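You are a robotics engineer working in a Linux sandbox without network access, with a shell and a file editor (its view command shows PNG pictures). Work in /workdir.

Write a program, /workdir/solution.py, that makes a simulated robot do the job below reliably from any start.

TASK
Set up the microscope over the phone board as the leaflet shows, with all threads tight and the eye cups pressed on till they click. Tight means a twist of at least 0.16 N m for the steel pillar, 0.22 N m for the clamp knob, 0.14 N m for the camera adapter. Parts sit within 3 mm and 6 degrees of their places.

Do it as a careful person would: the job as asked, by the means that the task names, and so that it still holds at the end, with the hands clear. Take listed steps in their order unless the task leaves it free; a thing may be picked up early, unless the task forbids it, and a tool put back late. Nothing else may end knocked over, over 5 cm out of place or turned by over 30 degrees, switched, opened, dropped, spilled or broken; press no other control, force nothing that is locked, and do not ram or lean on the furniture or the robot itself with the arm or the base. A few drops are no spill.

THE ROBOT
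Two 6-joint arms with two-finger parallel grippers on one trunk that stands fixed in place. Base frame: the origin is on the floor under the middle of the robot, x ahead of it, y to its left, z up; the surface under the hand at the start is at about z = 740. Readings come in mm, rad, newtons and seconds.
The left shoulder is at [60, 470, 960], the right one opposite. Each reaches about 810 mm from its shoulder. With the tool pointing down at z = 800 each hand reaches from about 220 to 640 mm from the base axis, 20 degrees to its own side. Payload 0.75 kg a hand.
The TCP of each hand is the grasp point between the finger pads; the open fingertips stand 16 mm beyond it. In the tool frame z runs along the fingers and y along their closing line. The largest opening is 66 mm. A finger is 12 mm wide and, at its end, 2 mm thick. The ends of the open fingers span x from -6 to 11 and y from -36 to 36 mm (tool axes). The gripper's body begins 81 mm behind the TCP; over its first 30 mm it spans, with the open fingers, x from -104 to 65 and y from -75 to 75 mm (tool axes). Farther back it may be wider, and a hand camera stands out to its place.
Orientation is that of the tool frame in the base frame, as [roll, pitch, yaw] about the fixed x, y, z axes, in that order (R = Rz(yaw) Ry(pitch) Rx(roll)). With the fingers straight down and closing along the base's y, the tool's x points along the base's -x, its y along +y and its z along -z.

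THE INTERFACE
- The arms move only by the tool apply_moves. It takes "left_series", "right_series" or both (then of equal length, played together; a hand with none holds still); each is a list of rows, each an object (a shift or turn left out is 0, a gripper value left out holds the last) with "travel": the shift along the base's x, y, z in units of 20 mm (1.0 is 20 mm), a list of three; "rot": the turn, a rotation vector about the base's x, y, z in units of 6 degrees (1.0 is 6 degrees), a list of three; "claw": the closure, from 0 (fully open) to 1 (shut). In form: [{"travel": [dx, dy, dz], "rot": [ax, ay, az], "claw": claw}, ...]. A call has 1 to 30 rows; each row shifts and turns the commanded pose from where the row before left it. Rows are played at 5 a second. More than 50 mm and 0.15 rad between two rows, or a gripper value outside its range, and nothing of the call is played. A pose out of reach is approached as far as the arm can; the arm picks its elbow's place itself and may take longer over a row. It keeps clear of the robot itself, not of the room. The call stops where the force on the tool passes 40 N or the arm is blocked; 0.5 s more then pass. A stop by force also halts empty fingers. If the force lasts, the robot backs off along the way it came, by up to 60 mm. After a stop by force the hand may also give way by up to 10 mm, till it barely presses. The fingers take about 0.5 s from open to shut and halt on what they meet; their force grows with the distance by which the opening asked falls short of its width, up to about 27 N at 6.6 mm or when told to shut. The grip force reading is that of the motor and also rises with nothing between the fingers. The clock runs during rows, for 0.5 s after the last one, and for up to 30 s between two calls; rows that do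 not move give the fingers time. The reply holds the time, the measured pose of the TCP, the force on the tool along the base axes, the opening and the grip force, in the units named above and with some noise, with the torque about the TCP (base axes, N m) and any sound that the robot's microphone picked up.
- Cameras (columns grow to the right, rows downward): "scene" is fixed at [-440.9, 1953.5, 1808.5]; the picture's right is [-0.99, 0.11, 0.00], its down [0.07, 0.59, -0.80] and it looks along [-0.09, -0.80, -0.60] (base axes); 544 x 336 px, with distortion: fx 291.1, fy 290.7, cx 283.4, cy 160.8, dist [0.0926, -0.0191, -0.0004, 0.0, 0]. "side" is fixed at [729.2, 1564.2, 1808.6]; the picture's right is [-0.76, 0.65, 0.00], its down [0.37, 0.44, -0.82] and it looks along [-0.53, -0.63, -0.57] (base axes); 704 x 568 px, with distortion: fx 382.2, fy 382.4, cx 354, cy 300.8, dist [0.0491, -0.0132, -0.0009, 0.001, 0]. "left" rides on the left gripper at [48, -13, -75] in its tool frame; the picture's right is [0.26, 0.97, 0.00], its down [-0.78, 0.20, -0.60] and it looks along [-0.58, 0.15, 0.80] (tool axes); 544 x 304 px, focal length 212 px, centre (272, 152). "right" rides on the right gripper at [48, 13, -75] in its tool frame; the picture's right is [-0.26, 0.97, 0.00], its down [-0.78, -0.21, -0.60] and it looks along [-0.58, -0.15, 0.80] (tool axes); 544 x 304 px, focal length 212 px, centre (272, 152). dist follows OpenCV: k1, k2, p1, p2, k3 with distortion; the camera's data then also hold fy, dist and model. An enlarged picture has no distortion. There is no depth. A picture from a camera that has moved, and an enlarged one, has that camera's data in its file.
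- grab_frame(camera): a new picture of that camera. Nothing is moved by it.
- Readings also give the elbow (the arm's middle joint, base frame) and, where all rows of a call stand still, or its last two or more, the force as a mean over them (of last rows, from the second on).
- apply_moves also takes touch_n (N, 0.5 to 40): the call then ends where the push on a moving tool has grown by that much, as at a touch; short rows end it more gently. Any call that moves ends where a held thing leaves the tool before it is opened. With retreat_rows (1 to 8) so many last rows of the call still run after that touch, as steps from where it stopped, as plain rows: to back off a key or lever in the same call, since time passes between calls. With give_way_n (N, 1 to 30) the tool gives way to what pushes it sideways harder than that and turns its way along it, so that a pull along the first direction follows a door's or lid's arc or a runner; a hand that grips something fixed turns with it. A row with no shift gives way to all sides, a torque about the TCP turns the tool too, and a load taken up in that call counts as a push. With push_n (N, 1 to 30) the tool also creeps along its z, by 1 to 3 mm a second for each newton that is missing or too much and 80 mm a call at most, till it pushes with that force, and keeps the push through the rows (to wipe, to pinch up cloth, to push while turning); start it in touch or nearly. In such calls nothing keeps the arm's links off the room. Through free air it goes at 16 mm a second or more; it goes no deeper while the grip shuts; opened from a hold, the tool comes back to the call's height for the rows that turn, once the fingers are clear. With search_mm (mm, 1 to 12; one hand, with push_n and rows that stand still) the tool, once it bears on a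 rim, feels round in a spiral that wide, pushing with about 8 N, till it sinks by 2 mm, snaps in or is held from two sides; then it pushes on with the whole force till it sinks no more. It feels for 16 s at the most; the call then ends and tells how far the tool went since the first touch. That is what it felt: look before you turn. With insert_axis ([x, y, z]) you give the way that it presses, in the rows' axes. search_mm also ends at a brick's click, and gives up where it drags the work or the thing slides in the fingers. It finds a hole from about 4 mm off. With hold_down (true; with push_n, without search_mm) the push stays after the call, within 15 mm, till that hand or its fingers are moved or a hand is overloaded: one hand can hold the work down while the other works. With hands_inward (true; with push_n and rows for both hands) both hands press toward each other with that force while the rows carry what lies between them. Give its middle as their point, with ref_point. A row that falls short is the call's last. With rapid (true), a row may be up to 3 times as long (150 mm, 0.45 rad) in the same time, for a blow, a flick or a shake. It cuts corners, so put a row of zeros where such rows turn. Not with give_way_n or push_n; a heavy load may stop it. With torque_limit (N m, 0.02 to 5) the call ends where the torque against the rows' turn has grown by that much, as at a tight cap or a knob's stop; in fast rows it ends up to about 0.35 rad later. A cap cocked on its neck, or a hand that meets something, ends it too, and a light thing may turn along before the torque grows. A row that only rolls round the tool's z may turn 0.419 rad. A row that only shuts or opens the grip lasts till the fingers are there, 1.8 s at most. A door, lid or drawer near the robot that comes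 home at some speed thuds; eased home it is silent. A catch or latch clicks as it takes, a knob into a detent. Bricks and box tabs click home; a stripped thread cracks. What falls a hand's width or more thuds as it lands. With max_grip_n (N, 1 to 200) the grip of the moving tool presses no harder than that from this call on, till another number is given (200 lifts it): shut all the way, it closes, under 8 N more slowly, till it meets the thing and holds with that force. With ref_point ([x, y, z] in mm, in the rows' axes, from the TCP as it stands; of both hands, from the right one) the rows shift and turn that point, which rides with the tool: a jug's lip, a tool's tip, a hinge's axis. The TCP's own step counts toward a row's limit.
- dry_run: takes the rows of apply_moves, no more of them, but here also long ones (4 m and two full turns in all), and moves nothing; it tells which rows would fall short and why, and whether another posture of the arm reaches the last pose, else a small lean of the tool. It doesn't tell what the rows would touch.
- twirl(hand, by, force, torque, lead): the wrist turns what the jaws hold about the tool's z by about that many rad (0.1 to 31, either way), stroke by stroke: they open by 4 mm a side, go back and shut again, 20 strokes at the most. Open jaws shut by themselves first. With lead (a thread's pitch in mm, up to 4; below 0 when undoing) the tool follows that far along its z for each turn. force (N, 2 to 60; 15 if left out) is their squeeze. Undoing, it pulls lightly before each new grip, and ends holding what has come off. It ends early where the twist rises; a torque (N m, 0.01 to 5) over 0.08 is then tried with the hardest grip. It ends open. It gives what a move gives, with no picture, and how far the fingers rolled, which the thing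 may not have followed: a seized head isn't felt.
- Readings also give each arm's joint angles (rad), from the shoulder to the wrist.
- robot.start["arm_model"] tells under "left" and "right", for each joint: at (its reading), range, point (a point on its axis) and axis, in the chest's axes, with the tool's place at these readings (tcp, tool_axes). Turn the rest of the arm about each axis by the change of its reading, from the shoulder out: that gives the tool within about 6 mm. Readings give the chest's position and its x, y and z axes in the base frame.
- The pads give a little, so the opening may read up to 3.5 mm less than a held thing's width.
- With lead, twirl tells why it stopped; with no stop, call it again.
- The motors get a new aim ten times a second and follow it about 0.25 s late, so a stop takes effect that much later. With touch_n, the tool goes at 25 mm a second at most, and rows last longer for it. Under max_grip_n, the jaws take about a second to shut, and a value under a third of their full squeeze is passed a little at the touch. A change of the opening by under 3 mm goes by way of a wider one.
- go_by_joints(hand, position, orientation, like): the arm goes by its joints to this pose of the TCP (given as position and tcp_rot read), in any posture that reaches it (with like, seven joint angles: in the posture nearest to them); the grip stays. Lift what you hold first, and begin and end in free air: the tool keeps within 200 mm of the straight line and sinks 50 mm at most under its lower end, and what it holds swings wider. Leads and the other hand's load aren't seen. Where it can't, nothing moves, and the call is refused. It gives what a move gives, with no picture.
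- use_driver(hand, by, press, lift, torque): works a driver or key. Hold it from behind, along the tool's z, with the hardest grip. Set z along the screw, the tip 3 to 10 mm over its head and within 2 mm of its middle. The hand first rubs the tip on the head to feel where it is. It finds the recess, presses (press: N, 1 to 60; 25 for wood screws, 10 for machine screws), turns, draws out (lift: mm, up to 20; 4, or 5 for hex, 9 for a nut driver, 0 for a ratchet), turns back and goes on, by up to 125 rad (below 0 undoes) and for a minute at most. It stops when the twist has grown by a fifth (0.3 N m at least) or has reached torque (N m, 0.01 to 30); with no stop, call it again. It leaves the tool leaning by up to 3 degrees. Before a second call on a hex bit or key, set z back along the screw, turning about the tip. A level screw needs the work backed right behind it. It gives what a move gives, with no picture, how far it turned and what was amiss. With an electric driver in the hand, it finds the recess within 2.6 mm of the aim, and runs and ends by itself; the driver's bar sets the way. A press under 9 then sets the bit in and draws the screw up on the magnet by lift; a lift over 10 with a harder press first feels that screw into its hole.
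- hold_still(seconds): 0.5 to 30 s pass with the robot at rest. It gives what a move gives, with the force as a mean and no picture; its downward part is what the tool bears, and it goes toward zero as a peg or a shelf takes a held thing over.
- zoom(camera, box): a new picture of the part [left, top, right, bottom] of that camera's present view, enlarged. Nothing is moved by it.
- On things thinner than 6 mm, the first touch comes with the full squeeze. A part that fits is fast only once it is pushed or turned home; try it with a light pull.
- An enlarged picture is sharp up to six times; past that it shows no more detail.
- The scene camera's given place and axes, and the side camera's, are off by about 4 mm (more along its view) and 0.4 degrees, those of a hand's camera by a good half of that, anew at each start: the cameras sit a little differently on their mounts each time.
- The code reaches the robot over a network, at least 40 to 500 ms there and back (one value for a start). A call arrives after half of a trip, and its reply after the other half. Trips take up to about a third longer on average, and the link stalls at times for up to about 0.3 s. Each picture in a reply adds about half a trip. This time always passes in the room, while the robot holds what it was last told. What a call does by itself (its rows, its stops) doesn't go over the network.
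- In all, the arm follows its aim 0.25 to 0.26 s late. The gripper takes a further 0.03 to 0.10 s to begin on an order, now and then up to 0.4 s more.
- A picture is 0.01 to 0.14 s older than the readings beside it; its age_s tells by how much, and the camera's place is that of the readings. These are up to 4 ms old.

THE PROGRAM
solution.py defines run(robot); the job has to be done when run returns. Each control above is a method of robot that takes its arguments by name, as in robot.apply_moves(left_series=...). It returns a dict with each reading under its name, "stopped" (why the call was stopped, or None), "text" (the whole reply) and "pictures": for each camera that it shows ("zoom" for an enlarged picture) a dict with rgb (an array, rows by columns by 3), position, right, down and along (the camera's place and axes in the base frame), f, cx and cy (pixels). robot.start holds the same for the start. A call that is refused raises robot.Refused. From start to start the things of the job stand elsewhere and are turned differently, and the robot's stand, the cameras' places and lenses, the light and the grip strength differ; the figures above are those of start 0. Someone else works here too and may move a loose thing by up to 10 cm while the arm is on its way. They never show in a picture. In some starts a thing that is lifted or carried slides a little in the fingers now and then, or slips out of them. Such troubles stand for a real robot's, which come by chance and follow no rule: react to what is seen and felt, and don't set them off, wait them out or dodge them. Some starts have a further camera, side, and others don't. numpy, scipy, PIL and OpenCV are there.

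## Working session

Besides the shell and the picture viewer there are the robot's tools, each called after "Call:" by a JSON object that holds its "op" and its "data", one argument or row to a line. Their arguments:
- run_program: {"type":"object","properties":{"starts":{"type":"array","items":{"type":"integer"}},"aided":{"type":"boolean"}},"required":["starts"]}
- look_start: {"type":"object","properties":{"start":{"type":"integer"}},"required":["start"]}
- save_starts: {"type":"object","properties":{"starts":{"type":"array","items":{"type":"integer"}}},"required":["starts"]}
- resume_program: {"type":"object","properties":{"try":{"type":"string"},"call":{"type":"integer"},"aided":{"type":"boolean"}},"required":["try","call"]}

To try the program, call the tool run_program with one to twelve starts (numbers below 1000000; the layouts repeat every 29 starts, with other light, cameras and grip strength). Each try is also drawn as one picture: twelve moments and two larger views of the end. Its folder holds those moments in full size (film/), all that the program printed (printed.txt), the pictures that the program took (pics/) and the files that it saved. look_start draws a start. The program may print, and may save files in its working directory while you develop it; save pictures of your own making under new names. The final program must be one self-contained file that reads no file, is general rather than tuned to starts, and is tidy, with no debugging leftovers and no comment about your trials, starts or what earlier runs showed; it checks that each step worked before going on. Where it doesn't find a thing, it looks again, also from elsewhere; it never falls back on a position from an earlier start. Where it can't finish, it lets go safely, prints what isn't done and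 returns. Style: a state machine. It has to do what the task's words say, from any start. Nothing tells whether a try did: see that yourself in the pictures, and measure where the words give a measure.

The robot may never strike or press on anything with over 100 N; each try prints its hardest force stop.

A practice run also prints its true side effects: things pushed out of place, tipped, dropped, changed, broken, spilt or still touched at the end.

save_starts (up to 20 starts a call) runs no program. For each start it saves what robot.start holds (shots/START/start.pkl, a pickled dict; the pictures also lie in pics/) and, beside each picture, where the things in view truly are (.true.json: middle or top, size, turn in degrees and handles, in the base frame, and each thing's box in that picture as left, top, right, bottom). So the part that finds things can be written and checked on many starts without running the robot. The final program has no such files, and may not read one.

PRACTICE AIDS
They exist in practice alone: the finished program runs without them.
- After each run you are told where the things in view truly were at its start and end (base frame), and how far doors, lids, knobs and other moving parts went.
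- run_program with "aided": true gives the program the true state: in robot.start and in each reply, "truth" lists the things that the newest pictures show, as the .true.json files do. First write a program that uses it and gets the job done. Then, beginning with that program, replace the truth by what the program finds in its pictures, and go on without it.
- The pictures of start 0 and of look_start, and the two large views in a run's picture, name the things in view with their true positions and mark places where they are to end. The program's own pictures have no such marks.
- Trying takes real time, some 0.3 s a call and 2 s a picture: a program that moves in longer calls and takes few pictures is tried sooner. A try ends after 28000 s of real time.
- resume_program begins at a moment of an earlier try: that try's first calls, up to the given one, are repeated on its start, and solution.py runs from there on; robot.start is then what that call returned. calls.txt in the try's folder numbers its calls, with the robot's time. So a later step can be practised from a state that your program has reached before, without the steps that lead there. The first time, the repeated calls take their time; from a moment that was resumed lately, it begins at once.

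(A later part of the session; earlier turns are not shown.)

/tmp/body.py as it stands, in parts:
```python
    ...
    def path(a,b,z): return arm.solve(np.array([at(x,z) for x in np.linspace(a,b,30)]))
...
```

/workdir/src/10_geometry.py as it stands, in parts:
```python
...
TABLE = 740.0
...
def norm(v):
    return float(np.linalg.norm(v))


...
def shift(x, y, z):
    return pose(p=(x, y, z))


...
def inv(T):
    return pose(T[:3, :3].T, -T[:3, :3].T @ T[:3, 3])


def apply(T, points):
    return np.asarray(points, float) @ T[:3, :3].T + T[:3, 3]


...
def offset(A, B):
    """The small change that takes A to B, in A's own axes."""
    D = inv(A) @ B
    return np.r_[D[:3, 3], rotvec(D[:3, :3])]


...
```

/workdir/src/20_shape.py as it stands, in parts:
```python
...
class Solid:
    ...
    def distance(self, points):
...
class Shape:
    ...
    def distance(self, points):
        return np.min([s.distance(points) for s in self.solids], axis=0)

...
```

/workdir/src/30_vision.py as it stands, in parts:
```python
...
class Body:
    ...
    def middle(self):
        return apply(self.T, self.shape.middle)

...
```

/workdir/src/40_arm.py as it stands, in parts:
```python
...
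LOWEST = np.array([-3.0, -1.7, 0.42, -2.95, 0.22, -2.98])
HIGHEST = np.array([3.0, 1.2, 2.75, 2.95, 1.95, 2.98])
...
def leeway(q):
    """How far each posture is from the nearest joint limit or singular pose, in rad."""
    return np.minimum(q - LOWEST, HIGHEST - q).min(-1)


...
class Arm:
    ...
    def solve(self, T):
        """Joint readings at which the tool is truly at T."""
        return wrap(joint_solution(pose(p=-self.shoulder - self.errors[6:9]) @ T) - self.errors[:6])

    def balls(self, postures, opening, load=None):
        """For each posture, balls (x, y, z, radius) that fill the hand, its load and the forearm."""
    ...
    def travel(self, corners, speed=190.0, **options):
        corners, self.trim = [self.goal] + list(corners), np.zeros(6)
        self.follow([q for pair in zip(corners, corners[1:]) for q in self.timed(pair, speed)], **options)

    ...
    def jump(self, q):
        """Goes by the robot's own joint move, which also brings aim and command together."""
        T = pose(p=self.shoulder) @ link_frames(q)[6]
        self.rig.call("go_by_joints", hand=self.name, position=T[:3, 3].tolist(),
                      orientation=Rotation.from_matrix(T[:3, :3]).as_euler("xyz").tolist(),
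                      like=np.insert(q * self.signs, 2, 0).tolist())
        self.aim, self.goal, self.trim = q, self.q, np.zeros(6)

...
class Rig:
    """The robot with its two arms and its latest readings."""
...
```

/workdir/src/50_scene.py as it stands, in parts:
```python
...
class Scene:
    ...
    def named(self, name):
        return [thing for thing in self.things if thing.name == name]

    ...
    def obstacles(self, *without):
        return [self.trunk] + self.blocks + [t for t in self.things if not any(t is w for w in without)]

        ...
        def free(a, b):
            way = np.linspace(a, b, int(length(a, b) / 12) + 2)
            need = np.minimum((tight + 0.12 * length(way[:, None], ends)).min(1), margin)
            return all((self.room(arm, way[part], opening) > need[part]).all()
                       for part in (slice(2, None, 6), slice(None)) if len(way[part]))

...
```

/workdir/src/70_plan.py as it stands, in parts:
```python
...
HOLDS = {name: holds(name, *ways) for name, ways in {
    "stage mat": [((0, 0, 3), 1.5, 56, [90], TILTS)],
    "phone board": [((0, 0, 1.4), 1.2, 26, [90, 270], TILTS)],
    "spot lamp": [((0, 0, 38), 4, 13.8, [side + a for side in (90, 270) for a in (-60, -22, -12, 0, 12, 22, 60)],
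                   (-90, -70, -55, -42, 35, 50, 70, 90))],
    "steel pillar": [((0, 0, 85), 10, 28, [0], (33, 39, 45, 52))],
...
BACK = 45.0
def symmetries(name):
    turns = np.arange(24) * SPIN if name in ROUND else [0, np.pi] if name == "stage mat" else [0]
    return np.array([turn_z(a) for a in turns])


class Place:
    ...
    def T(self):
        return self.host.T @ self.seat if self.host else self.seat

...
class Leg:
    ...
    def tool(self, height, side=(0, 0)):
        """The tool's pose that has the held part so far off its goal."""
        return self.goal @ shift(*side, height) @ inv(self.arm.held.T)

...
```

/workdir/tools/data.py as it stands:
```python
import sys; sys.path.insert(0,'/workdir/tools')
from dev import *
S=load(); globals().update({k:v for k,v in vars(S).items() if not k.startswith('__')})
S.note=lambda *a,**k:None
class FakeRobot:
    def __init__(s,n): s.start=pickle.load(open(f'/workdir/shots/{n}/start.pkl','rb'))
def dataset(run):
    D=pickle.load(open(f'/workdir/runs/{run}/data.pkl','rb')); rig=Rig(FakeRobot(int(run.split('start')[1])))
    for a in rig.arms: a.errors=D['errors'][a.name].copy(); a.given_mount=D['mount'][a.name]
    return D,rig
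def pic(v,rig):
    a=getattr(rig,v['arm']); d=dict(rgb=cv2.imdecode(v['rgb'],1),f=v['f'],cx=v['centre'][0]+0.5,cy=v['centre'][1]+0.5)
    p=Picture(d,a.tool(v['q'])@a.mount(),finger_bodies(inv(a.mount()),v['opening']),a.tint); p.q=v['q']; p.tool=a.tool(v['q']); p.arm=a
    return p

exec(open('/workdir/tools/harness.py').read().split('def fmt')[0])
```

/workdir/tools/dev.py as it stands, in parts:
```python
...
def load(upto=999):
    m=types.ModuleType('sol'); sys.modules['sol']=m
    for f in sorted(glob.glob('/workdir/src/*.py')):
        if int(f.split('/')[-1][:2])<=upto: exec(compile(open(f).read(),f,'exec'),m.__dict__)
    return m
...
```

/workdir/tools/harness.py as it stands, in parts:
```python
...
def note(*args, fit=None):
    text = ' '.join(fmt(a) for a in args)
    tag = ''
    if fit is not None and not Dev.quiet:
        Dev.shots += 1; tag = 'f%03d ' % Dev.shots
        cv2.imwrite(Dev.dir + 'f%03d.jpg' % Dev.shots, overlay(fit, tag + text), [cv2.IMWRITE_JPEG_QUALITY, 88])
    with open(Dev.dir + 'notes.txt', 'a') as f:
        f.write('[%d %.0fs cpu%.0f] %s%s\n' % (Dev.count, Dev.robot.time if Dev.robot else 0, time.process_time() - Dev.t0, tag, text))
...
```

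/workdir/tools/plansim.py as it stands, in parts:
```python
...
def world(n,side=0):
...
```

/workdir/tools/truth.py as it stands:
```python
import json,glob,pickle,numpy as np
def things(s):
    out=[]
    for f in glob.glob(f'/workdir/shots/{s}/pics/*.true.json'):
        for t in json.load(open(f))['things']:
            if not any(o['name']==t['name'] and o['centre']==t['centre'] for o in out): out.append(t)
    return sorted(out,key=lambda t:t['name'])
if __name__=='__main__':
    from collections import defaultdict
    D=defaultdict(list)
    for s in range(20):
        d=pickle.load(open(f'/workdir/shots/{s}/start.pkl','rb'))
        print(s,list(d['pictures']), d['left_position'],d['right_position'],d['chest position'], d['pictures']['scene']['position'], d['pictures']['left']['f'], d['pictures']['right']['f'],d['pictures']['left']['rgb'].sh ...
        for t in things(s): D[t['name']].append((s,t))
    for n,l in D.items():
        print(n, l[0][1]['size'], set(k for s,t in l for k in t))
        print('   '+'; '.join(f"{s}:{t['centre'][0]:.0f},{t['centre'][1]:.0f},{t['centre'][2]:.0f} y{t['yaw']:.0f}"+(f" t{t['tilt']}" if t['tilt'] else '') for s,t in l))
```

```bash
cd /workdir; cat src/90_job.py; cat tools/plansim.py tools/harness.py tools/xlib.py tools/body_r.py tools/new.sh tools/res.sh build.py
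```

```text
# --------------------------------------------------------------------------
# The job
# --------------------------------------------------------------------------

class Step:
    """One part of the leaflet: `on` is the number of the step that brings its host, or None for the base."""

    def __init__(self, name, on, seat, rise, **fastening):
        self.name, self.on, self.seat, self.rise, self.fastening = name, on, seat, rise, fastening
        self.thing, self.done = None, False


def leaflet():
    return [
        Step("stage mat", None, shift(STAGE_X, 0, PLATE), 3),
        Step("phone board", 0, shift(0, 0, 8), 1.2),
        Step("spot lamp", None, shift(STAGE_X, SOCKET_Y, PLATE) @ turn_z(-90 * DEG), 16),
        Step("spot lamp", None, shift(STAGE_X, -SOCKET_Y, PLATE) @ turn_z(90 * DEG), 16),
        Step("steel pillar", None, shift(STUD_X, 0, PLATE), 14.2, twist=0.16, thread=6.3),
        Step("red collar", 4, shift(0, 0, 95.3), 62.7),
        Step("focus arm", 4, shift(0, 0, 120.3), 37.7),
        Step("brass washer", 4, shift(0, 0, 160.3), 12.7),
        Step("clamp knob", 4, shift(0, 0, 165.3), 7.7, twist=0.22, thread=4.0),
        Step("microscope head", 6, shift(RING_X, 0, -26), 44),
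        Step("camera adapter", 9, shift(PORT_X, 0, 110), 8.2, twist=0.14, thread=4.0),
        Step("blue camera", 10, shift(0, 0, 15), 19),
        Step("eyepiece", 9, TUBES[0] @ shift(0, 0, -21.5), 21.5),
        Step("eyepiece", 9, TUBES[1] @ shift(0, 0, -21.5), 21.5),
        Step("eye cup", 12, shift(0, 0, 44), 6, click=True),
        Step("eye cup", 13, shift(0, 0, 44), 6, click=True),
    ]


class Job:
    """A state machine: each state is a method that returns the name of the next one."""

    def __init__(self, robot):
        self.rig, self.scene, self.steps = Rig(robot), Scene(), leaflet()
        self.planner, self.hands = Planner(self.rig, self.scene), Hands(self.scene)
        self.state, self.calibration, self.bare, self.step, self.leg = "find_base", None, None, None, None

    def run(self):
        while self.state:
            self.advance()

    def advance(self):
        self.state = getattr(self, self.state)()

    def find_base(self):
        rig, scene, arm = self.rig, self.scene, self.rig.right
        scene.blocks = [block((185, -900, 700), (900, 900, 915)), block((680, -900, 700), (1000, 900, 1030)),
                        block((-200, -900, 700), (1000, -610, 1600))]
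        for each in rig.arms:
            each.jump(each.q)
        for spot in ((480, -110), (440, -250), (440, 20), (560, -110)):
            scene.go(arm, self.nearest_view(arm, scene.viewpoints(arm, np.r_[spot, TABLE], 310, 370, OPEN)), OPEN)
            picture = arm.snap()
            start = picture.T
            for _, T, _ in Search([picture], []).candidates("base", lambda cells: cells[..., 0] < 700, 4):
                self.scene.base, picture.T = Thing("base", T), start
                self.calibration = Calibration(rig, self.scene.base)
                if self.calibration.learn(arm, picture):
                    return "calibrate"
        raise Trouble("the base was not found")

    @staticmethod
    def nearest_view(arm, postures):
        if not len(postures):
            raise Trouble(f"the {arm.name} arm has nowhere to look from")
        return min(postures, key=lambda q: norm((q - arm.goal) * LEVERS) + 1500 * arm.camera(q)[2, 2])

    def calibrate(self):
        scene, calibration = self.scene, self.calibration
        for arm in self.rig.arms:
            for _ in range(14):
                postures = scene.viewpoints(arm, self.scene.base.middle, 240, 380, OPEN, 55 * DEG)
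                scene.go(arm, calibration.most_telling(arm, postures), OPEN)
                calibration.learn(arm, arm.snap(self.scene.base.corners(10 if calibration.count(arm) > 2 else 45)))
                if calibration.count(arm, fingers=True) < 2:
                    calibration.learn_fingers(arm, arm.snap(box=[136, 40, 408, 192]))
                if calibration.count(arm) >= 7:
                    break
            else:
                raise Trouble(f"the {arm.name} arm could not be calibrated")
            note(arm.name, arm.errors[:6] / DEG, arm.errors[6:12], arm.errors[12:] / DEG, self.scene.base.T[:2, 3], heading(self.scene.base.T) / DEG)  # DEV
        return "survey"

    def scan(self, cells):
        """Pictures that between them show these cells of the table."""
        pictures, left = [], np.ones(len(cells), bool)
        for arm in sorted(self.rig.arms, key=lambda each: each.parked):
            other = [each for each in self.rig.arms if each is not arm][0]
            own = np.linalg.norm(cells - arm.shoulder, axis=1) < np.linalg.norm(cells - other.shoulder, axis=1) + 60
            lens = self.rig.blank(EYE, finger_bodies(inv(arm.mount()), 0), 152)
            for _ in range(8):
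                wanted = cells[left & own]
                if not len(wanted):
                    break
                targets = wanted[self.scene.random.choice(len(wanted), 4)]
                postures = np.vstack([self.scene.viewpoints(arm, t, 280, 400, 0, 45 * DEG, 22 * DEG)[:40] for t in targets])
                shown = [self.shown(lens, arm.camera(q), cells) for q in postures]
                gains = [(s & left).sum() - norm((q - arm.goal) * LEVERS) / 150 for s, q in zip(shown, postures)]
                if not shown or not (shown[np.argmax(gains)] & left & own).any():
                    break
                self.scene.go(arm, postures[np.argmax(gains)], 0)
                pictures += [arm.snap(box=[u, 0, u + 272, 152]) for u in (0, 272)]
                left &= ~shown[np.argmax(gains)]
                note("scan", arm.name, left.sum(), (left & own).sum())  # DEV
                if (left & own).sum() < 0.02 * len(cells):
                    break
        return pictures

    @staticmethod
    def shown(lens, camera, cells):
        good = np.ones(len(cells), bool)
        for points in (cells, cells + 40 * UP):
            local = apply(inv(camera), points)
            pixels = lens.project(local)
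            good &= (local[:, 2] > 50) & lens.inside(pixels, 8) & (lens.sample(lens.clear * 1.0, pixels[:, None] / 2)[:, 0, 0] > 0.9)
        return good & (np.linalg.norm(local, axis=1) < 520) & (unit(camera[:3, 3] - cells)[:, 2] > 0.6)

    def survey(self):
        cells = table_grid(35, (215, -660), (740, 450)).reshape(-1, 3)
        names = [step.name for step in self.steps] + ["leaflet", "lamp holder"]
        pictures = self.scan(cells)
        search = Search(pictures, [self.scene.base])
        self.scene.things = [self.scene.base] + search.find(names)
        self.scene.blocks = search.blocks()
        self.bare = search.cells[cv2.erode(search.bare.astype(np.uint8), np.ones((13, 13))) > 0][::3]
        note("blocks", [(b.shape.low, b.shape.high) for b in self.scene.blocks])  # DEV
        save_survey(pictures)  # DEV
        return "plan"

    def place_of(self, step):
        host = self.scene.base if step.on is None else self.steps[step.on].thing
        return Place(step.seat, host, step.rise, **step.fastening)

    def plan(self):
        """Chooses the next carry. Of two like parts and their two places, the handiest pair comes first."""
        steps = [step for step in self.steps if not step.done]
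        if not steps:
            return "finish"
        steps = [step for step in steps if step.name == steps[0].name]
        free = [t for t in self.scene.named(steps[0].name) if not any(t is step.thing for step in self.steps)]
        pairs = [(step, step.thing) for step in steps if step.thing] or list(itertools.product(steps, free))
        for direct in (True, False):
            ways = [self.planner.plan(thing, Place(thing.seat, thing.host, step.rise) if thing.host else Place(thing.T),
                                      self.place_of(step), self.bare, direct) + (step,) for step, thing in pairs]
            cost, self.leg, self.step = min(ways, key=lambda way: way[0])
            if cost < Planner.STOP + 4:
                break
        if not np.isfinite(cost):
            raise Trouble(f"no way was found to bring the {self.step.name} to its place")
        note(*self.leg.info)  # DEV
        self.step.thing = self.leg.thing
        return "take"

    def take(self):
        self.hands.take(self.leg)
        return "hover"

    def hover(self):
        self.hands.hover(self.leg)
        return "put"

    def put(self):
        leg = self.leg
        if not leg.target.host:
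            self.hands.lower(leg)
            return "release"
        self.hands.enter(leg)
        return "screw" if leg.target.twist else "press" if leg.target.click else "sink"

    def sink(self):
        self.hands.sink(self.leg)
        return "release"

    def screw(self):
        Screwing(self.hands, self.leg).run()
        return "release"

    def press(self):
        self.hands.press(self.leg)
        return "release"

    def release(self):
        leg = self.leg
        self.hands.let_go(leg)
        if not leg.target.host:
            self.hands.eyes.on_table(leg.arm, leg.thing)
            return "plan"
        self.scene.mount(leg.thing, leg.target.host, leg.target.seat)
        return "check"

    def check(self):
        leg, step, eyes = self.leg, self.step, self.hands.eyes
        _, T = eyes.on_stand(leg.arm, leg.arm.snap(leg.thing.corners(25)), leg.thing, spread(1.5, 3, 2, 3))
        note("TRUTH", truth(step.name))  # DEV
        miss = offset(leg.thing.T, T)
        if step.name not in ROUND:
            self.scene.mount(leg.thing, leg.target.host, leg.target.seat @ nudge(miss * (1, 1, 0, 0, 0, 1)))
        if leg.target.twist:
            eyes.find_stand(leg.arm)
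        step.done = leg.target.seat is step.seat
        return "plan"

    def finish(self):
        for arm in self.rig.arms:
            self.scene.park(arm)
"""plansim.py LAYOUTS: plans all legs on the true layouts, without the robot"""
import sys; sys.path.insert(0,'/workdir/tools')
from data import *
from truth import things
def world(n,side=0):
    job=Job(FakeRobot(n)); sc=job.scene; out=[]
    for t in things(n):
        if t['name'] not in SHAPES: continue
        name=t['name']; c=np.array(t['centre']); yaw=t['yaw']*DEG+(np.pi/2 if name in('stage mat','phone board','focus arm','microscope head') else 0)
        T=turn_z(yaw)@(LYING[(side+len(out))%2] if name=='spot lamp' else shift(0,0,12*(name=='phone board')))
        T=shift(*(c-apply(T,SHAPES[name].middle))[:2],TABLE)@T; out.append(Thing(name,T))
        if name=='phone board': out.append(Thing('board rest',T@shift(0,0,-12)))
    pts=np.vstack([apply(t.T,t.shape.patches[::5,:3])*(1,1,0)+(0,0,745) for t in out])
    best=[(518,-65),(455,-108),(520,-60),(515,-63),(520,-70),(520,-63),(516,-98),(520,-66),(470,-135),(462,-107),(500,-80),(474,-58),(505,-72),(518,-65),(450,-165),(518,-65),(520,-65),(518,-65),(475,-150),(516,-75)][n]
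    sc.base=Thing('base',shift(*best,TABLE)); sc.things=[sc.base,Thing('leaflet',shift(max(best[0]+208,pts[abs(pts[:,1]-best[1]-65)<220,0].max()+20),best[1]+65,TABLE))]+out
    sc.blocks=[block((-200,best[1]-760,0),(1200,best[1]-557,1600))]
    cells=table_grid(18,(max(best[0]-270,185)+40,best[1]-520),(760,best[1]+480)).reshape(-1,3)
    job.bare=cells[sc.gaps(cells[:,None]+5*UP,0.0,sc.things)[1:].min(0)>36]
    for a in job.rig.arms: a.goal=a.home
    return job
def simulate(job,verbose=False):
    text=[]; last={}
    S.note=lambda *a,**k: last.update(a=a)
    while True:
        try: state=job.plan()
        except Trouble as e:
            t=job.step.thing=job.leg.thing; P=job.planner; text.append('FAIL(%s %s src %.0f tgt %.0f)'%(t.name,t.middle[:2].astype(int),P.costs(t,Place(t.T)).min(),P.costs(t,job.place_of(job.step)).min())); job.scene.mount(job.step.thing,job.place_of(job.step).host,job.step.seat); job.step.done=True; continue
        except ValueError: job.scene.things.append(Thing([s for s in job.steps if not s.done][0].name,shift(400,-300,TABLE))); continue
        if state=='finish': return text
        leg=job.leg; a=last['a']; extra=''
        if leg.target.twist:
            leg.arm.held=Grip(leg.thing,leg.hold,inv(leg.hold.T))
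            try: s=Screwing(job.hands,leg); extra='/%d'%((s.high-s.low)/DEG)
            except Trouble: extra='/NONE'
            leg.arm.held=None
        text.append('%s:%s%d%s%s'%(leg.thing.name.split()[-1][:4],leg.arm.name[0],leg.hold.tilt,extra,'' if max(a[10],a[12])<5.5 else '(%.0f,%.0f)'%(a[10],a[12])))
        if leg.target.host: job.scene.mount(leg.thing,leg.target.host,leg.target.seat)
        else: leg.thing.T=leg.target.T; job.scene.mount(leg.thing,None,None)
        job.step.done=leg.target.seat is job.step.seat
        if len(text)>60: return text+['LOOP']
if __name__=='__main__':
    for n in eval(sys.argv[1]):
        job=world(n); t=time.time(); text=simulate(job); print(n,job.scene.base.T[:2,3].astype(int),len(text),'%.0fs'%(time.time()-t),' '.join(text),flush=True)
# ---------------------------------------------------------------- development harness
import pickle, time, zlib, base64, io, traceback, hashlib
np.set_printoptions(precision=2, suppress=True, linewidth=200)
class Dev:
    robot = None; count = 0; t0 = time.process_time(); shots = 0; quiet = False; dir = ''
def overlay(fit, text=''):
    ims = []
    for pic in fit.pictures[:4]:
        im = (255 * (pic.rgb[..., ::-1] / 255.) ** 0.7).astype(np.uint8)
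        for b in fit.bodies:
            x, px, n, w, _ = pic.outline(b, fit.solids)
            if len(x) == 0: continue
            pl, cl = pic.crossings(px, n, 3); hit = (cl * np.exp(-0.5 * (pl / 1.2) ** 2)).max(1)
            for p, h in zip(px, hit):
                cv2.circle(im, tuple(np.round(p * 16).astype(int).tolist()), 12, (0, 255, 0) if h > 0.35 else (0, 0, 255), -1, cv2.LINE_AA, 4)
        ims.append(im[::-1, ::-1].copy())
    im = np.vstack(ims); cv2.putText(im, text[:70], (3, 14), 0, 0.45, (0, 255, 255), 1)
    return im
def fmt(a):
    if isinstance(a, (float, np.floating)): return '%.2f' % a
    return str(a).replace('\n', ' ')
def note(*args, fit=None):
    text = ' '.join(fmt(a) for a in args)
    tag = ''
    if fit is not None and not Dev.quiet:
        Dev.shots += 1; tag = 'f%03d ' % Dev.shots
        cv2.imwrite(Dev.dir + 'f%03d.jpg' % Dev.shots, overlay(fit, tag + text), [cv2.IMWRITE_JPEG_QUALITY, 88])
    with open(Dev.dir + 'notes.txt', 'a') as f:
        f.write('[%d %.0fs cpu%.0f] %s%s\n' % (Dev.count, Dev.robot.time if Dev.robot else 0, time.process_time() - Dev.t0, tag, text))
class Logged:
    def __init__(self, robot):
        self._r, self.Refused, self.start, self.time, self.truth = robot, robot.Refused, robot.start, 0, []
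        Dev.robot = self; self._log('start', {}, robot.start)
    def _log(self, name, kw, r):
        if isinstance(r, dict):
            self.time = r.get('time_s', self.time); self.truth = r.get('truth', self.truth)
            r = dict(r); r['pictures'] = {k: {**p, 'rgb': hashlib.md5(np.ascontiguousarray(p['rgb'])).hexdigest()} for k, p in r.get('pictures', {}).items()}
        with open(Dev.dir + 'calls.pkl', 'ab') as f: pickle.dump((name, kw, r), f)
    def __getattr__(self, name):
        def call(**kw):
            Dev.count += 1
            try: r = getattr(self._r, name)(**kw)
            except self.Refused as e:
                self._log(name, kw, str(e)); note('REFUSED', name, str(e)[:200]); raise
            self._log(name, kw, r)
            known = ('time_s', 'position', 'tcp_rot', 'force', 'moment', 'grip_width', 'joint angles', 'elbow', 'chest axes', 'joints allow')
            odd = [l for l in r['text'].split('\n') if not any(k in l.split(':')[0] for k in known)]
            if name not in ('zoom', 'grab_frame') and (odd or r['stopped']): note('REPLY', name, r['stopped'], ' | '.join(odd)[:400])
            return r
        return call
class Packer(pickle.Pickler):
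    def persistent_id(self, o):
        if isinstance(o, Logged): return 'robot'
        if isinstance(o, Shape):
            for k, s in SHAPES.items():
                if s is o: return 'shape:' + k
        if isinstance(o, Picture): return 'none'
        if isinstance(o, type) and globals().get(o.__name__) is o and o.__module__ == Dev.__module__: return 'class:' + o.__name__
class Unpacker(pickle.Unpickler):
    def persistent_load(self, k):
        if k == 'robot': return Dev.robot
        if k == 'none': return None
        return SHAPES[k[6:]] if k.startswith('shape:') else globals()[k[6:]]
def save_survey(pictures):
    pickle.dump([dict(rgb=cv2.imencode('.png',p.rgb)[1],T=p.T,f=p.f,centre=p.centre,tint=p.tint,blockers=[b.T for b in p.blockers]) for p in pictures],open('survey.pkl','wb'))
def checkpoint(state, tag):
    with open(Dev.dir + 'state_%04d_%s.pkl' % (Dev.count, tag.replace(' ', '_')), 'wb') as f: Packer(f).dump((Dev.count, state))
def restore(data=None):
    Dev.count, state = Unpacker(io.BytesIO(data or zlib.decompress(base64.b64decode(STATE)))).load()
    return state
def run(robot):
    try: main(Logged(robot))
    except Exception: note(traceback.format_exc()); print(traceback.format_exc()[-150:])
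def resumed(robot):
    job=restore()
    for a in job.rig.arms:
        if a.name+'_position' in robot.start: a.read(robot.start)
    return job
def side_look(job,point,tag,dist=130,el=12,arm=None,r=25):
    arm=job.rig.left; sc=job.scene
    if getattr(job,'watching',None)!=tag:
        Q=np.vstack([sc.viewpoints(arm,point,dist,dist+120,OPEN,88*DEG,0*DEG,15) for _ in range(6)])
        o=job.rig.right; mid,rad=o.balls(o.q[None],o.opening); 
        def ok(q):
            m,r=arm.balls(q[None],OPEN); return (np.linalg.norm(m[0][:,None]-mid[0],axis=2)-r[:,None]-rad).min()>50
        Q=[q for q in Q if ok(q)]
        q=min(Q,key=lambda q:abs(arm.camera(q)[2,2]+np.sin(el*DEG))*500+norm(arm.camera(q)[:3,3]-point))
        arm.parked=False; arm.travel(sc.route(arm,q,OPEN),opening=OPEN); job.watching=tag
    return arm.snap(point+np.array(list(itertools.product((-r,r),repeat=3))))
D6=np.r_[1,1,1,57.3,57.3,57.3]
def truth(name): return [(t['centre'],t['yaw'],t['tilt'],t['foot_top_z']) for t in Dev.robot.truth if t['name']==name]
STOP_AT = %STOP%
def main(robot):
    job=restore() if 'STATE' in globals() else Job(robot)
    for a in job.rig.arms:
        if a.name+'_position' in robot.start and 'STATE' in globals(): a.read(robot.start)
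    while job.state:
        checkpoint(job, job.state)
        note("STATE", job.state, job.step and job.step.name)
        if STOP_AT(job): break
        job.advance()
#!/bin/bash
# new.sh 'lambda job: ...' [body]
python3 - "${1:-lambda j: False}" "${2:-/workdir/tools/body_r.py}" <<'PY'
import sys
open('/tmp/body.py','w').write(open(sys.argv[2]).read().replace('%STOP%',sys.argv[1]))
PY
cd /workdir; python3 build.py dev /tmp/body.py
#!/bin/bash
# res.sh RUN CALL 'lambda job: ...' [body]
f=$(ls -t /workdir/runs/$1/state_$(printf %04d $2)_*.pkl | head -1)
python3 - "$3" "${4:-/workdir/tools/body_r.py}" <<'PY'
import sys
open('/tmp/body.py','w').write(open(sys.argv[2]).read().replace('%STOP%',sys.argv[1]))
PY
cd /workdir; echo $f; python3 build.py dev /tmp/body.py $f
"""build.py final | build.py dev BODY.py [state.pkl]"""
import sys,glob,re,base64,zlib
src=''.join(open(f).read() for f in sorted(glob.glob('/workdir/src/*.py')))
if sys.argv[1]=='final':
    out=''.join(l for l in src.splitlines(True) if not l.rstrip().endswith('# DEV'))
else:
    out=src+'\n\n'+open('/workdir/tools/harness.py').read()
    if len(sys.argv)>3: out+='\nSTATE=%r\n'%base64.b64encode(zlib.compress(open(sys.argv[3],'rb').read())).decode()
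    out+='\n'+open('/workdir/tools/xlib.py').read()+open(sys.argv[2]).read()
compile(out,'solution.py','exec'); open('/workdir/solution.py','w').write(out); print(len(out.splitlines()),'lines')
```

```bash
cd /workdir; (python3 tools/plansim.py 'range(0,10)' > /tmp/p0.txt 2>&1 &  python3 tools/plansim.py 'range(10,20)' > /tmp/p1.txt 2>&1; wait); cat /tmp/p0.txt /tmp/p1.txt; cat /tmp/d1.py
```

```text
0 [518 -65] 21 10s mat:r22 boar:l0 boar:r12 lamp:r-55(12,2) lamp:r70 lamp:r-55 pill:l39 pill:r45/40 FAIL(red collar [662 104] src inf tgt 1) arm:l22 arm:r42 wash:r42 knob:l0 knob:r45/92 head:r42 adap:r35/119 came:r35 eyep:r0 eyep:r15 cup:r0 cup:r12
1 [ 455 -108] 20 4s mat:l0 mat:r22 boar:l22 boar:r0 lamp:r-55 lamp:r-55 pill:l33 pill:r33/160 FAIL(red collar [627 -41] src inf tgt 0) arm:l22 arm:r22 wash:r22 knob:r45/152 head:r32 adap:r25/192 came:r25 eyep:r0 eyep:r0 cup:r0 cup:r12
2 [520 -60] 22 7s mat:l0 mat:r12 boar:l0 boar:r12 lamp:r70 lamp:r90 lamp:r70(8,3) pill:r45/92 coll:l35 coll:r35 arm:l12 arm:r42 wash:r42 knob:l15 knob:r45/88 head:r32 adap:r45/128 came:r35 eyep:r0 eyep:r15 cup:r0 cup:r32
3 [515 -63] 21 7s mat:l0 mat:r22 boar:l0 boar:r22 lamp:r70 lamp:r70(8,5) FAIL(steel pillar [686   3] src inf tgt 0) coll:l0 coll:r35 FAIL(focus arm [624 142] src inf tgt 1) FAIL(brass washer [ 675 -191] src inf tgt 1) knob:l0 knob:r45/92 head:r12 head:r32 adap:r35/119 came:r35 eyep:r0 eyep:r15 cup:r0 cup:r12
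4 [520 -70] 21 7s mat:l0 mat:r12 boar:r32(3,6) lamp:r-55 lamp:r70(9,3) pill:l39 pill:r45/44 coll:r45 arm:l22 arm:r42 wash:l0 wash:r32 knob:l0 knob:r45/92 head:r32 adap:r35/119 came:r35 eyep:r15 eyep:r15 cup:r0 cup:r12
5 [520 -63] 19 3s mat:r12 boar:r42(4,7) lamp:r-55 lamp:r70 pill:l33 pill:r45/40 coll:l0 coll:r35 FAIL(focus arm [630 198] src inf tgt 1) wash:l0 wash:r42 knob:r45/92 head:r32 adap:r45/128 came:r35 eyep:r0 FAIL(eyepiece [ 683 -112] src inf tgt 1) cup:r0 cup:r12
6 [516 -98] 19 4s mat:r12 boar:l0 boar:r22 lamp:r-55 lamp:r90 lamp:r70 pill:l33 pill:r39/112 coll:r35 FAIL(focus arm [619 110] src inf tgt 0) wash:r32 knob:r45/112 head:r32 adap:r45/148 came:r25 eyep:r0 eyep:r35 cup:r0 cup:r12
7 [520 -66] 21 5s mat:l12 mat:r12 boar:l0 boar:r12 lamp:r-55 lamp:r-55 pill:l33 pill:r45/40 FAIL(red collar [663 -86] src inf tgt 1) arm:l12 arm:r42 wash:l0 wash:r42 knob:r45/92 head:r32 adap:r35/119 came:r35 eyep:r15 eyep:r25 cup:r12 cup:r0
8 [ 470 -135] 18 3s mat:r0 boar:l0 boar:r12 lamp:r-55 lamp:r-55 pill:r39/72 coll:r15 arm:l0 arm:r32 wash:r22 knob:r35/148 head:r12 adap:r35/188 came:r25 eyep:r15 FAIL(eyepiece [615 -56] src inf tgt 1) cup:r0 cup:r22
9 [ 462 -107] 22 9s mat:l12 mat:r0 boar:l0 boar:r0 lamp:r-55(4,10) lamp:r90 lamp:r-55 pill:l33 pill:r33/160 coll:l55 arm:r12 arm:r22 wash:r22 knob:l0 knob:r45/148 head:r22 adap:r25/187 came:r25 eyep:r15 eyep:r15 cup:r0 cup:r12
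10 [500 -80] 21 4s mat:l0 mat:r12 boar:l0 boar:r12 lamp:r70 lamp:r70 pill:r39/112 coll:l0 coll:r35 arm:l0 arm:r42 FAIL(brass washer [618 -63] src inf tgt 1) knob:l0 knob:r45/112 head:r32 adap:r45/151 came:r35 eyep:r15 eyep:r25 cup:r12 cup:r22
11 [474 -58] 20 4s mat:l0 mat:r12 boar:l32(4,9) lamp:r-55 lamp:r-55 pill:l33 pill:r39/116 coll:l45 arm:l22 arm:r32 wash:l32 wash:r32 knob:r45/116 head:r32 adap:r45/152 came:r25 eyep:r0 eyep:r15 cup:r0 cup:r12
12 [505 -72] 21 6s mat:l0 mat:r12 boar:l0 boar:r12 lamp:r-55 lamp:r-55 pill:l39 pill:r39/103 coll:l55 arm:l0 arm:r42 wash:r-40(7,1) knob:l35 knob:r45/103 head:r32 adap:r45/144 came:r35 eyep:r15 eyep:r25 cup:r0 cup:r0
13 [518 -65] 20 5s mat:r42 boar:l0 boar:r12 lamp:r-55 lamp:r70 pill:r45/40 FAIL(red collar [673 -97] src inf tgt 1) arm:l0 arm:r42 wash:l12 wash:r32 knob:l25 knob:r45/92 head:r32 adap:r35/119 came:r35 eyep:r0 eyep:r0 cup:r0 cup:r0
14 [ 450 -165] 19 6s mat:r0 boar:r32(9,6) lamp:r-55 lamp:r70 pill:r33/203 coll:r35 arm:l0 arm:r22 wash:l22 wash:r12 knob:l15 knob:r15/196 head:r12 adap:r15/256 came:r15 eyep:r0 eyep:r0 cup:r12 cup:r12
15 [518 -65] 23 6s mat:l0 mat:r22 boar:l0 boar:r12 lamp:r-55 lamp:r-90 lamp:r-55 pill:l33 pill:r45/40 coll:l15 coll:r35 arm:l42 arm:r42 FAIL(brass washer [638  59] src inf tgt 1) knob:l15 knob:r45/92 head:r32 adap:r35/119 came:r35 eyep:r0 eyep:r15 cup:r0 cup:r42
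16 [520 -65] 18 4s mat:r12 boar:l22 boar:r12 lamp:r-55 lamp:r-55 pill:r45/40 coll:l55 arm:l0 arm:r42 wash:r32 knob:r45/92 head:r32 adap:r45/128 came:r35 eyep:r0 eyep:r15 cup:r0 cup:r12
17 [518 -65] 20 5s mat:r32 boar:l0 boar:r12 lamp:r-55 lamp:r70(6,3) pill:l39 pill:r45/40 coll:r35 arm:l0 arm:r42 wash:r32 knob:l15 knob:r45/92 head:r32 adap:r35/119 came:r35 eyep:r0 eyep:r15 cup:r0 cup:r0
18 [ 475 -150] 20 7s mat:r22 boar:r22 lamp:r-55 lamp:r-55(10,2) pill:r33/171 coll:l0 coll:r15 arm:l22 arm:r22 wash:l0 wash:r12 knob:l0 knob:r45/160 head:r22 adap:r-35/84 came:r25 eyep:r25 eyep:r15 cup:r0 cup:r12
19 [516 -75] 20 5s mat:l0 mat:r12 boar:l0 boar:r12 lamp:r-55 lamp:r-90 lamp:r-55 pill:l33 pill:r39/100 coll:r35 FAIL(focus arm [636 183] src inf tgt 1) wash:r32(6,2) knob:r45/100 head:r32 adap:r35/128 came:r35 eyep:r0 eyep:r0 cup:r12 cup:r22
import sys; sys.path.insert(0,'/workdir/tools')
from plansim import *
job=world(13); sc=job.scene; arm=job.rig.right
for k in range(4):
    st=job.steps[k]; st.thing=[t for t in sc.named(st.name) if not t.host][0]; sc.mount(st.thing,job.place_of(st).host,st.seat)
P=job.place_of(job.steps[4]); th=sc.named('steel pillar')[0]
for h in HOLDS['steel pillar']:
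    A=np.arange(140,300,10)
    q=arm.solve(np.array([P.T@turn_z(a*DEG)@h.T for a in A-180.]))
    g=sc.gaps(*arm.balls(q,h.opening),sc.obstacles(th))
    print(h.tilt,'lee',leeway(q)); print('   gap',g.min(0).round())
# pickability at the start
for n in range(20):
    job=world(n); print(n,[(t.name,t.middle[:2].astype(int).tolist(),round(c,1)) for t in job.scene.things if t.name in HOLDS for c in [float(job.planner.costs(t,Place(t.T)).min())] if c>5])
```

View /workdir/leaflet_a.png

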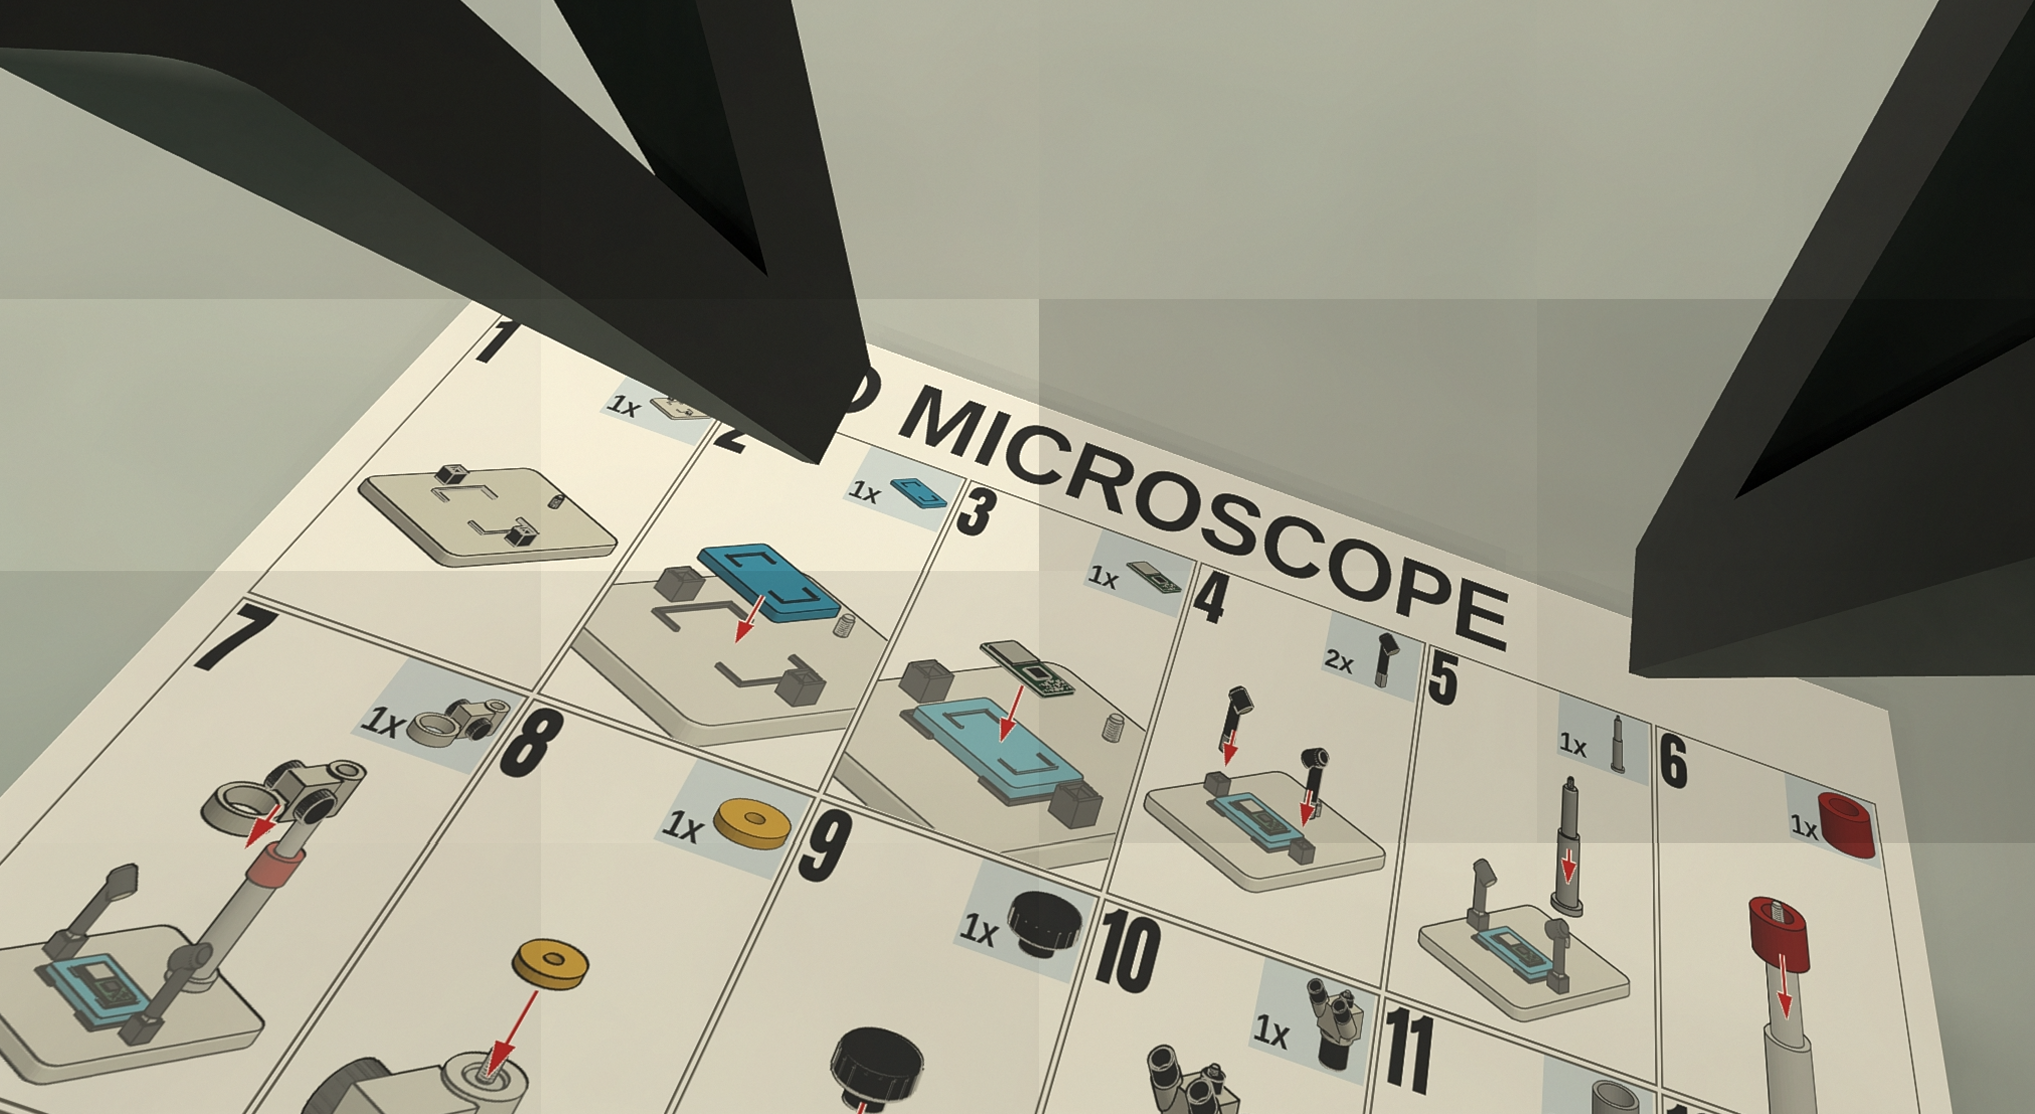

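```bash
cd /workdir; cat > /tmp/d2.py <<'E'
import sys; sys.path.insert(0,'/workdir/tools')
from plansim import *
cases=[(0,'red collar'),(7,'red collar'),(1,'red collar'),(3,'brass washer'),(10,'brass washer'),(15,'brass washer'),(3,'steel pillar'),(5,'eyepiece'),(5,'focus arm'),(6,'focus arm')]
for n,name in cases:
    job=world(n); sc=job.scene
    th=max(sc.named(name),key=lambda t:t.middle[0])
    print(n,name,th.middle.round(),'leaflet',sc.named('leaflet')[0].T[:2,3].round(),'near',[(t.name,t.middle[:2].round().tolist()) for t in sc.things if t is not th and t.name!='leaflet' and norm((t.middle-th.middle)[:2])<150])
    for arm in job.rig.arms:
      for h in HOLDS[name]:
        if h.tilt<20: continue
        tools=th.T@symmetries(name)@h.T
        st=np.stack([tools@shift(0,0,-BACK),tools,shift(0,0,25)@tools],1)
        q=arm.solve(st); free=leeway(q).min(1); k=free.argmax()
        if free[k]<-0.05: continue
        obs=sc.obstacles(th); out=[]
        for k in np.flatnonzero(free>0.0):
            mid,rad=arm.balls(q[k],h.opening)
            g={'table':(mid[...,2]-rad).min()-TABLE}
            for o in obs: g[getattr(o,'name','block')]=min(g.get(getattr(o,'name','block'),99),(o.shape.distance(apply(inv(o.T),mid))-rad).min())
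            w=min(g,key=g.get); out.append('%d:%.2f(j%d) %s %.0f'%(k,free[k],np.minimum(q[k]-LOWEST,HIGHEST-q[k]).min(0).argmin()+1,w[:7],g[w]))
        print('   ',arm.name,h.tilt,'best %.2f'%free.max(),' | '.join(out[:7]))
E
python3 /tmp/d2.py
```

```text
0 red collar [662. 104. 752.] leaflet [726.   0.] near [('focus arm', [533.0, 160.0]), ('steel pillar', [677.0, 208.0])]
    left 35 best -0.00 
    left 45 best 0.08 3:0.05(j2) steel p -17 | 4:0.02(j5) focus a -17 | 5:0.08(j5) focus a -12 | 6:0.02(j2) table 4
    left 55 best 0.08 3:0.08(j2) focus a -17 | 6:0.05(j2) focus a -5
7 red collar [663. -86. 752.] leaflet [728.  -1.] near [('base', [520.0, -66.0])]
    right 45 best 0.04 12:0.01(j2) base -0 | 13:0.04(j5) microsc -20 | 14:0.03(j2) microsc -21
    right 55 best 0.05 12:0.05(j2) base -15 | 14:0.04(j5) microsc -22
1 red collar [627. -41. 752.] leaflet [665. -43.] near []
    right 45 best 0.06 6:0.00(j2) base 3 | 7:0.06(j5) base 3 | 8:0.06(j2) base -5
    right 55 best 0.04 6:0.04(j2) base -15 | 9:0.04(j2) base -15
3 brass washer [ 675. -191.  742.] leaflet [726.   2.] near [('microscope head', [570.0, -244.0])]
    right 32 best 0.12 10:0.03(j2) microsc -18 | 11:0.10(j2) microsc -25 | 12:0.12(j2) microsc -29 | 13:0.10(j2) microsc -21 | 14:0.03(j2) microsc -25
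    right 42 best 0.14 10:0.11(j2) microsc -21 | 11:0.12(j5) microsc -30 | 13:0.14(j5) microsc -29 | 14:0.10(j2) microsc -27
10 brass washer [618. -63. 742.] leaflet [708. -15.] near [('base', [500.0, -80.0])]
    right 32 best 0.04 8:0.04(j2) base -10 | 9:0.03(j2) base -10
    right 42 best 0.11 6:0.00(j2) base -7 | 7:0.10(j2) base -11 | 8:0.05(j5) base -11 | 9:0.11(j5) base -11 | 10:0.06(j2) base -11
15 brass washer [638.  59. 742.] leaflet [726.   0.] near [('focus arm', [536.0, 146.0]), ('steel pillar', [656.0, 185.0])]
    left 42 best 0.06 14:0.04(j2) focus a -16 | 15:0.06(j2) focus a -16 | 16:0.01(j2) focus a -15
3 steel pillar [686.   3. 826.] leaflet [726.   2.] near []
5 eyepiece [ 683. -112.  765.] leaflet [728.   2.] near [('microscope head', [633.0, -239.0])]
    right 45 best 0.08 18:0.03(j2) microsc -12 | 19:0.08(j2) microsc -22 | 20:0.06(j2) microsc -23
    right 55 best 0.08 18:0.08(j2) microsc -2 | 20:0.02(j5) microsc -36 | 21:0.02(j2) microsc -28
5 focus arm [630. 198. 760.] leaflet [728.   2.] near []
    left 22 best -0.04 
    left 32 best 0.00 0:0.00(j2) table 14
    left 42 best -0.00 
6 focus arm [619. 110. 760.] leaflet [724. -33.] near []
```

```bash
cd /workdir; python3 -c "
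import pickle
s=pickle.load(open('shots/0/start.pkl','rb'))
m=s['arm_model']['right']
print(type(m)); 
for k,v in (m.items() if isinstance(m,dict) else enumerate(m)): print(k,v)
"; grep -h "joints allow" -r runs/*/calls.txt 2>/dev/null | head -3
```

```text
<class 'dict'>
at [0.57561, 0.20804, 0.0, 1.40447, 0.00017, 1.55055, 0.5702]
range [[-3.05433, 3.05433], [-1.81514, 1.22173], [0.0, 0.0], [0.03491, 3.10669], [-3.05433, 3.05433], [-1.8326, 2.19911], [-3.05433, 3.05433]]
point [[60.0, -470.0, -48.1], [60.0, -470.0, 0.0], [60.0, -470.0, 0.0], [160.9, -404.5, 281.2], [328.5, -295.8, 272.9], [412.3, -241.4, 268.7], [410.4, -242.6, 164.0]]
axis [[0.0, 0.0, 1.0], [-0.5443, 0.8389, 0.0], [0.0, 0.0, 0.0], [-0.5443, 0.8389, 0.0], [0.8382, 0.5438, -0.0417], [-0.5443, 0.8389, 0.0002], [-0.0182, -0.0115, -0.9998]]
slides [False, False, False, False, False, False, False]
tcp [408.8, -243.7, 69.0]
tool_axes [[-0.9998, -0.0045, 0.0174], [-0.0047, 0.9999, -0.0114], [-0.0174, -0.0115, -0.9998]]
```

```bash
cd /workdir; cat > /tmp/b_lim.py <<'E'
def main(robot):
    rig=Rig(robot); arm=rig.right
    for a in rig.arms: a.jump(a.q)
    q=np.array([0.1,0.6,0.9,0,0.6,0.0]); arm.travel([q])
    q=np.array([0.1,1.1,0.46,0,0.3,0.0]); arm.travel([q])
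    note(arm.q,arm.tool()[:3,3])
    for q2 in np.arange(1.16,1.29,0.015):
        q=q.copy(); q[1]=q2; q[2]=1.62-q2
        try: arm.travel([q])
        except Trouble as e: note(e)
        note('q2 %.3f aim %.3f got %.3f'%(q2,arm.aim[1],arm.q[1]),(arm.q-q)*1000,arm.force)
    arm.jump(np.array([0.1,0.9,0.7,0,0.4,0.0]))
    for q5 in (0.3,0.2,0.15,0.1,0.06):
      for q4 in (0,0.5,-0.5,0):
        q=np.array([0.1,0.9,0.7,q4,q5,-q4])
        try: arm.travel([q])
        except Trouble as e: note(e)
        note('q5 %.2f q4 %.1f'%(q5,q4),(arm.q-q)*1000,offset(arm.tool(q),arm.tool())*D6)
E
tools/new.sh 'lambda j: False' /tmp/b_lim.py
```

```text
2407 lines
```

Call:
{"op": "run_program", "data": {
  "starts": [13],
  "aided": true
}}

```text
start 13: the program ran to its end; ended at 51 s after 34 calls; force stops 0; side effects: none; picture: runs/027_start13/film.png
truly, at the start (base frame, mm): stage mat middle [352.0, 154.0, 745.0], turned 82.0 degrees; phone board middle [375.0, 278.0, 754.0], turned -101.0 degrees; red collar middle [673.0, -97.0, 752.0], turned 99.0 degrees; focus arm middle [556.0, 264.0, 760.0], turned 122.0 degrees; brass washer middle [292.0, 324.0, 742.0], turned -131.0 degrees; microscope head middle [619.0, -254.0, 804.0], turned -23.0 degrees; eyepiece middle [289.0, -12.0, 765.0], turned -113.0 degrees; eyepiece middle [434.0, -328.0, 765.0], turned -163.0 degrees; blue camera middle [463.0, -419.0, 767.0], turned -148.0 degrees; spot lamp middle [351.0, -398.0, 748.0], turned -63.0 degrees; spot lamp middle [504.0, -497.0, 748.0], turned 43.0 degrees; steel pillar middle [428.0, 134.0, 826.0], turned 103.0 degrees; clamp knob middle [445.0, 382.0, 751.0], turned 57.0 degrees; eye cup middle [355.0, -201.0, 748.0], turned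 -65.0 degrees; eye cup middle [425.0, -224.0, 748.0], turned 154.0 degrees; camera adapter middle [500.0, -350.0, 757.0], turned 64.0 degrees
truly, at the end (base frame, mm): stage mat middle [352.0, 154.0, 745.0], turned 82.0 degrees; phone board middle [375.0, 278.0, 754.0], turned -101.0 degrees; red collar middle [673.0, -97.0, 752.0], turned 99.0 degrees; focus arm middle [556.0, 264.0, 760.0], turned 122.0 degrees; brass washer middle [292.0, 324.0, 742.0], turned -131.0 degrees; microscope head middle [619.0, -254.0, 804.0], turned -23.0 degrees; eyepiece middle [289.0, -12.0, 765.0], turned -113.0 degrees; eyepiece middle [434.0, -328.0, 765.0], turned -163.0 degrees; blue camera middle [463.0, -419.0, 767.0], turned -148.0 degrees; spot lamp middle [351.0, -398.0, 748.0], turned -63.0 degrees; spot lamp middle [504.0, -497.0, 748.0], turned 43.0 degrees; steel pillar middle [428.0, 134.0, 826.0], turned 103.0 degrees; clamp knob middle [445.0, 382.0, 751.0], turned 57.0 degrees; eye cup middle [355.0, -201.0, 748.0], turned -65.0 degrees; eye cup middle [425.0, -224.0, 748.0], turned 154.0 degrees; camera adapter middle [500.0, -350.0, 757.0], turned 64.0 degrees
```

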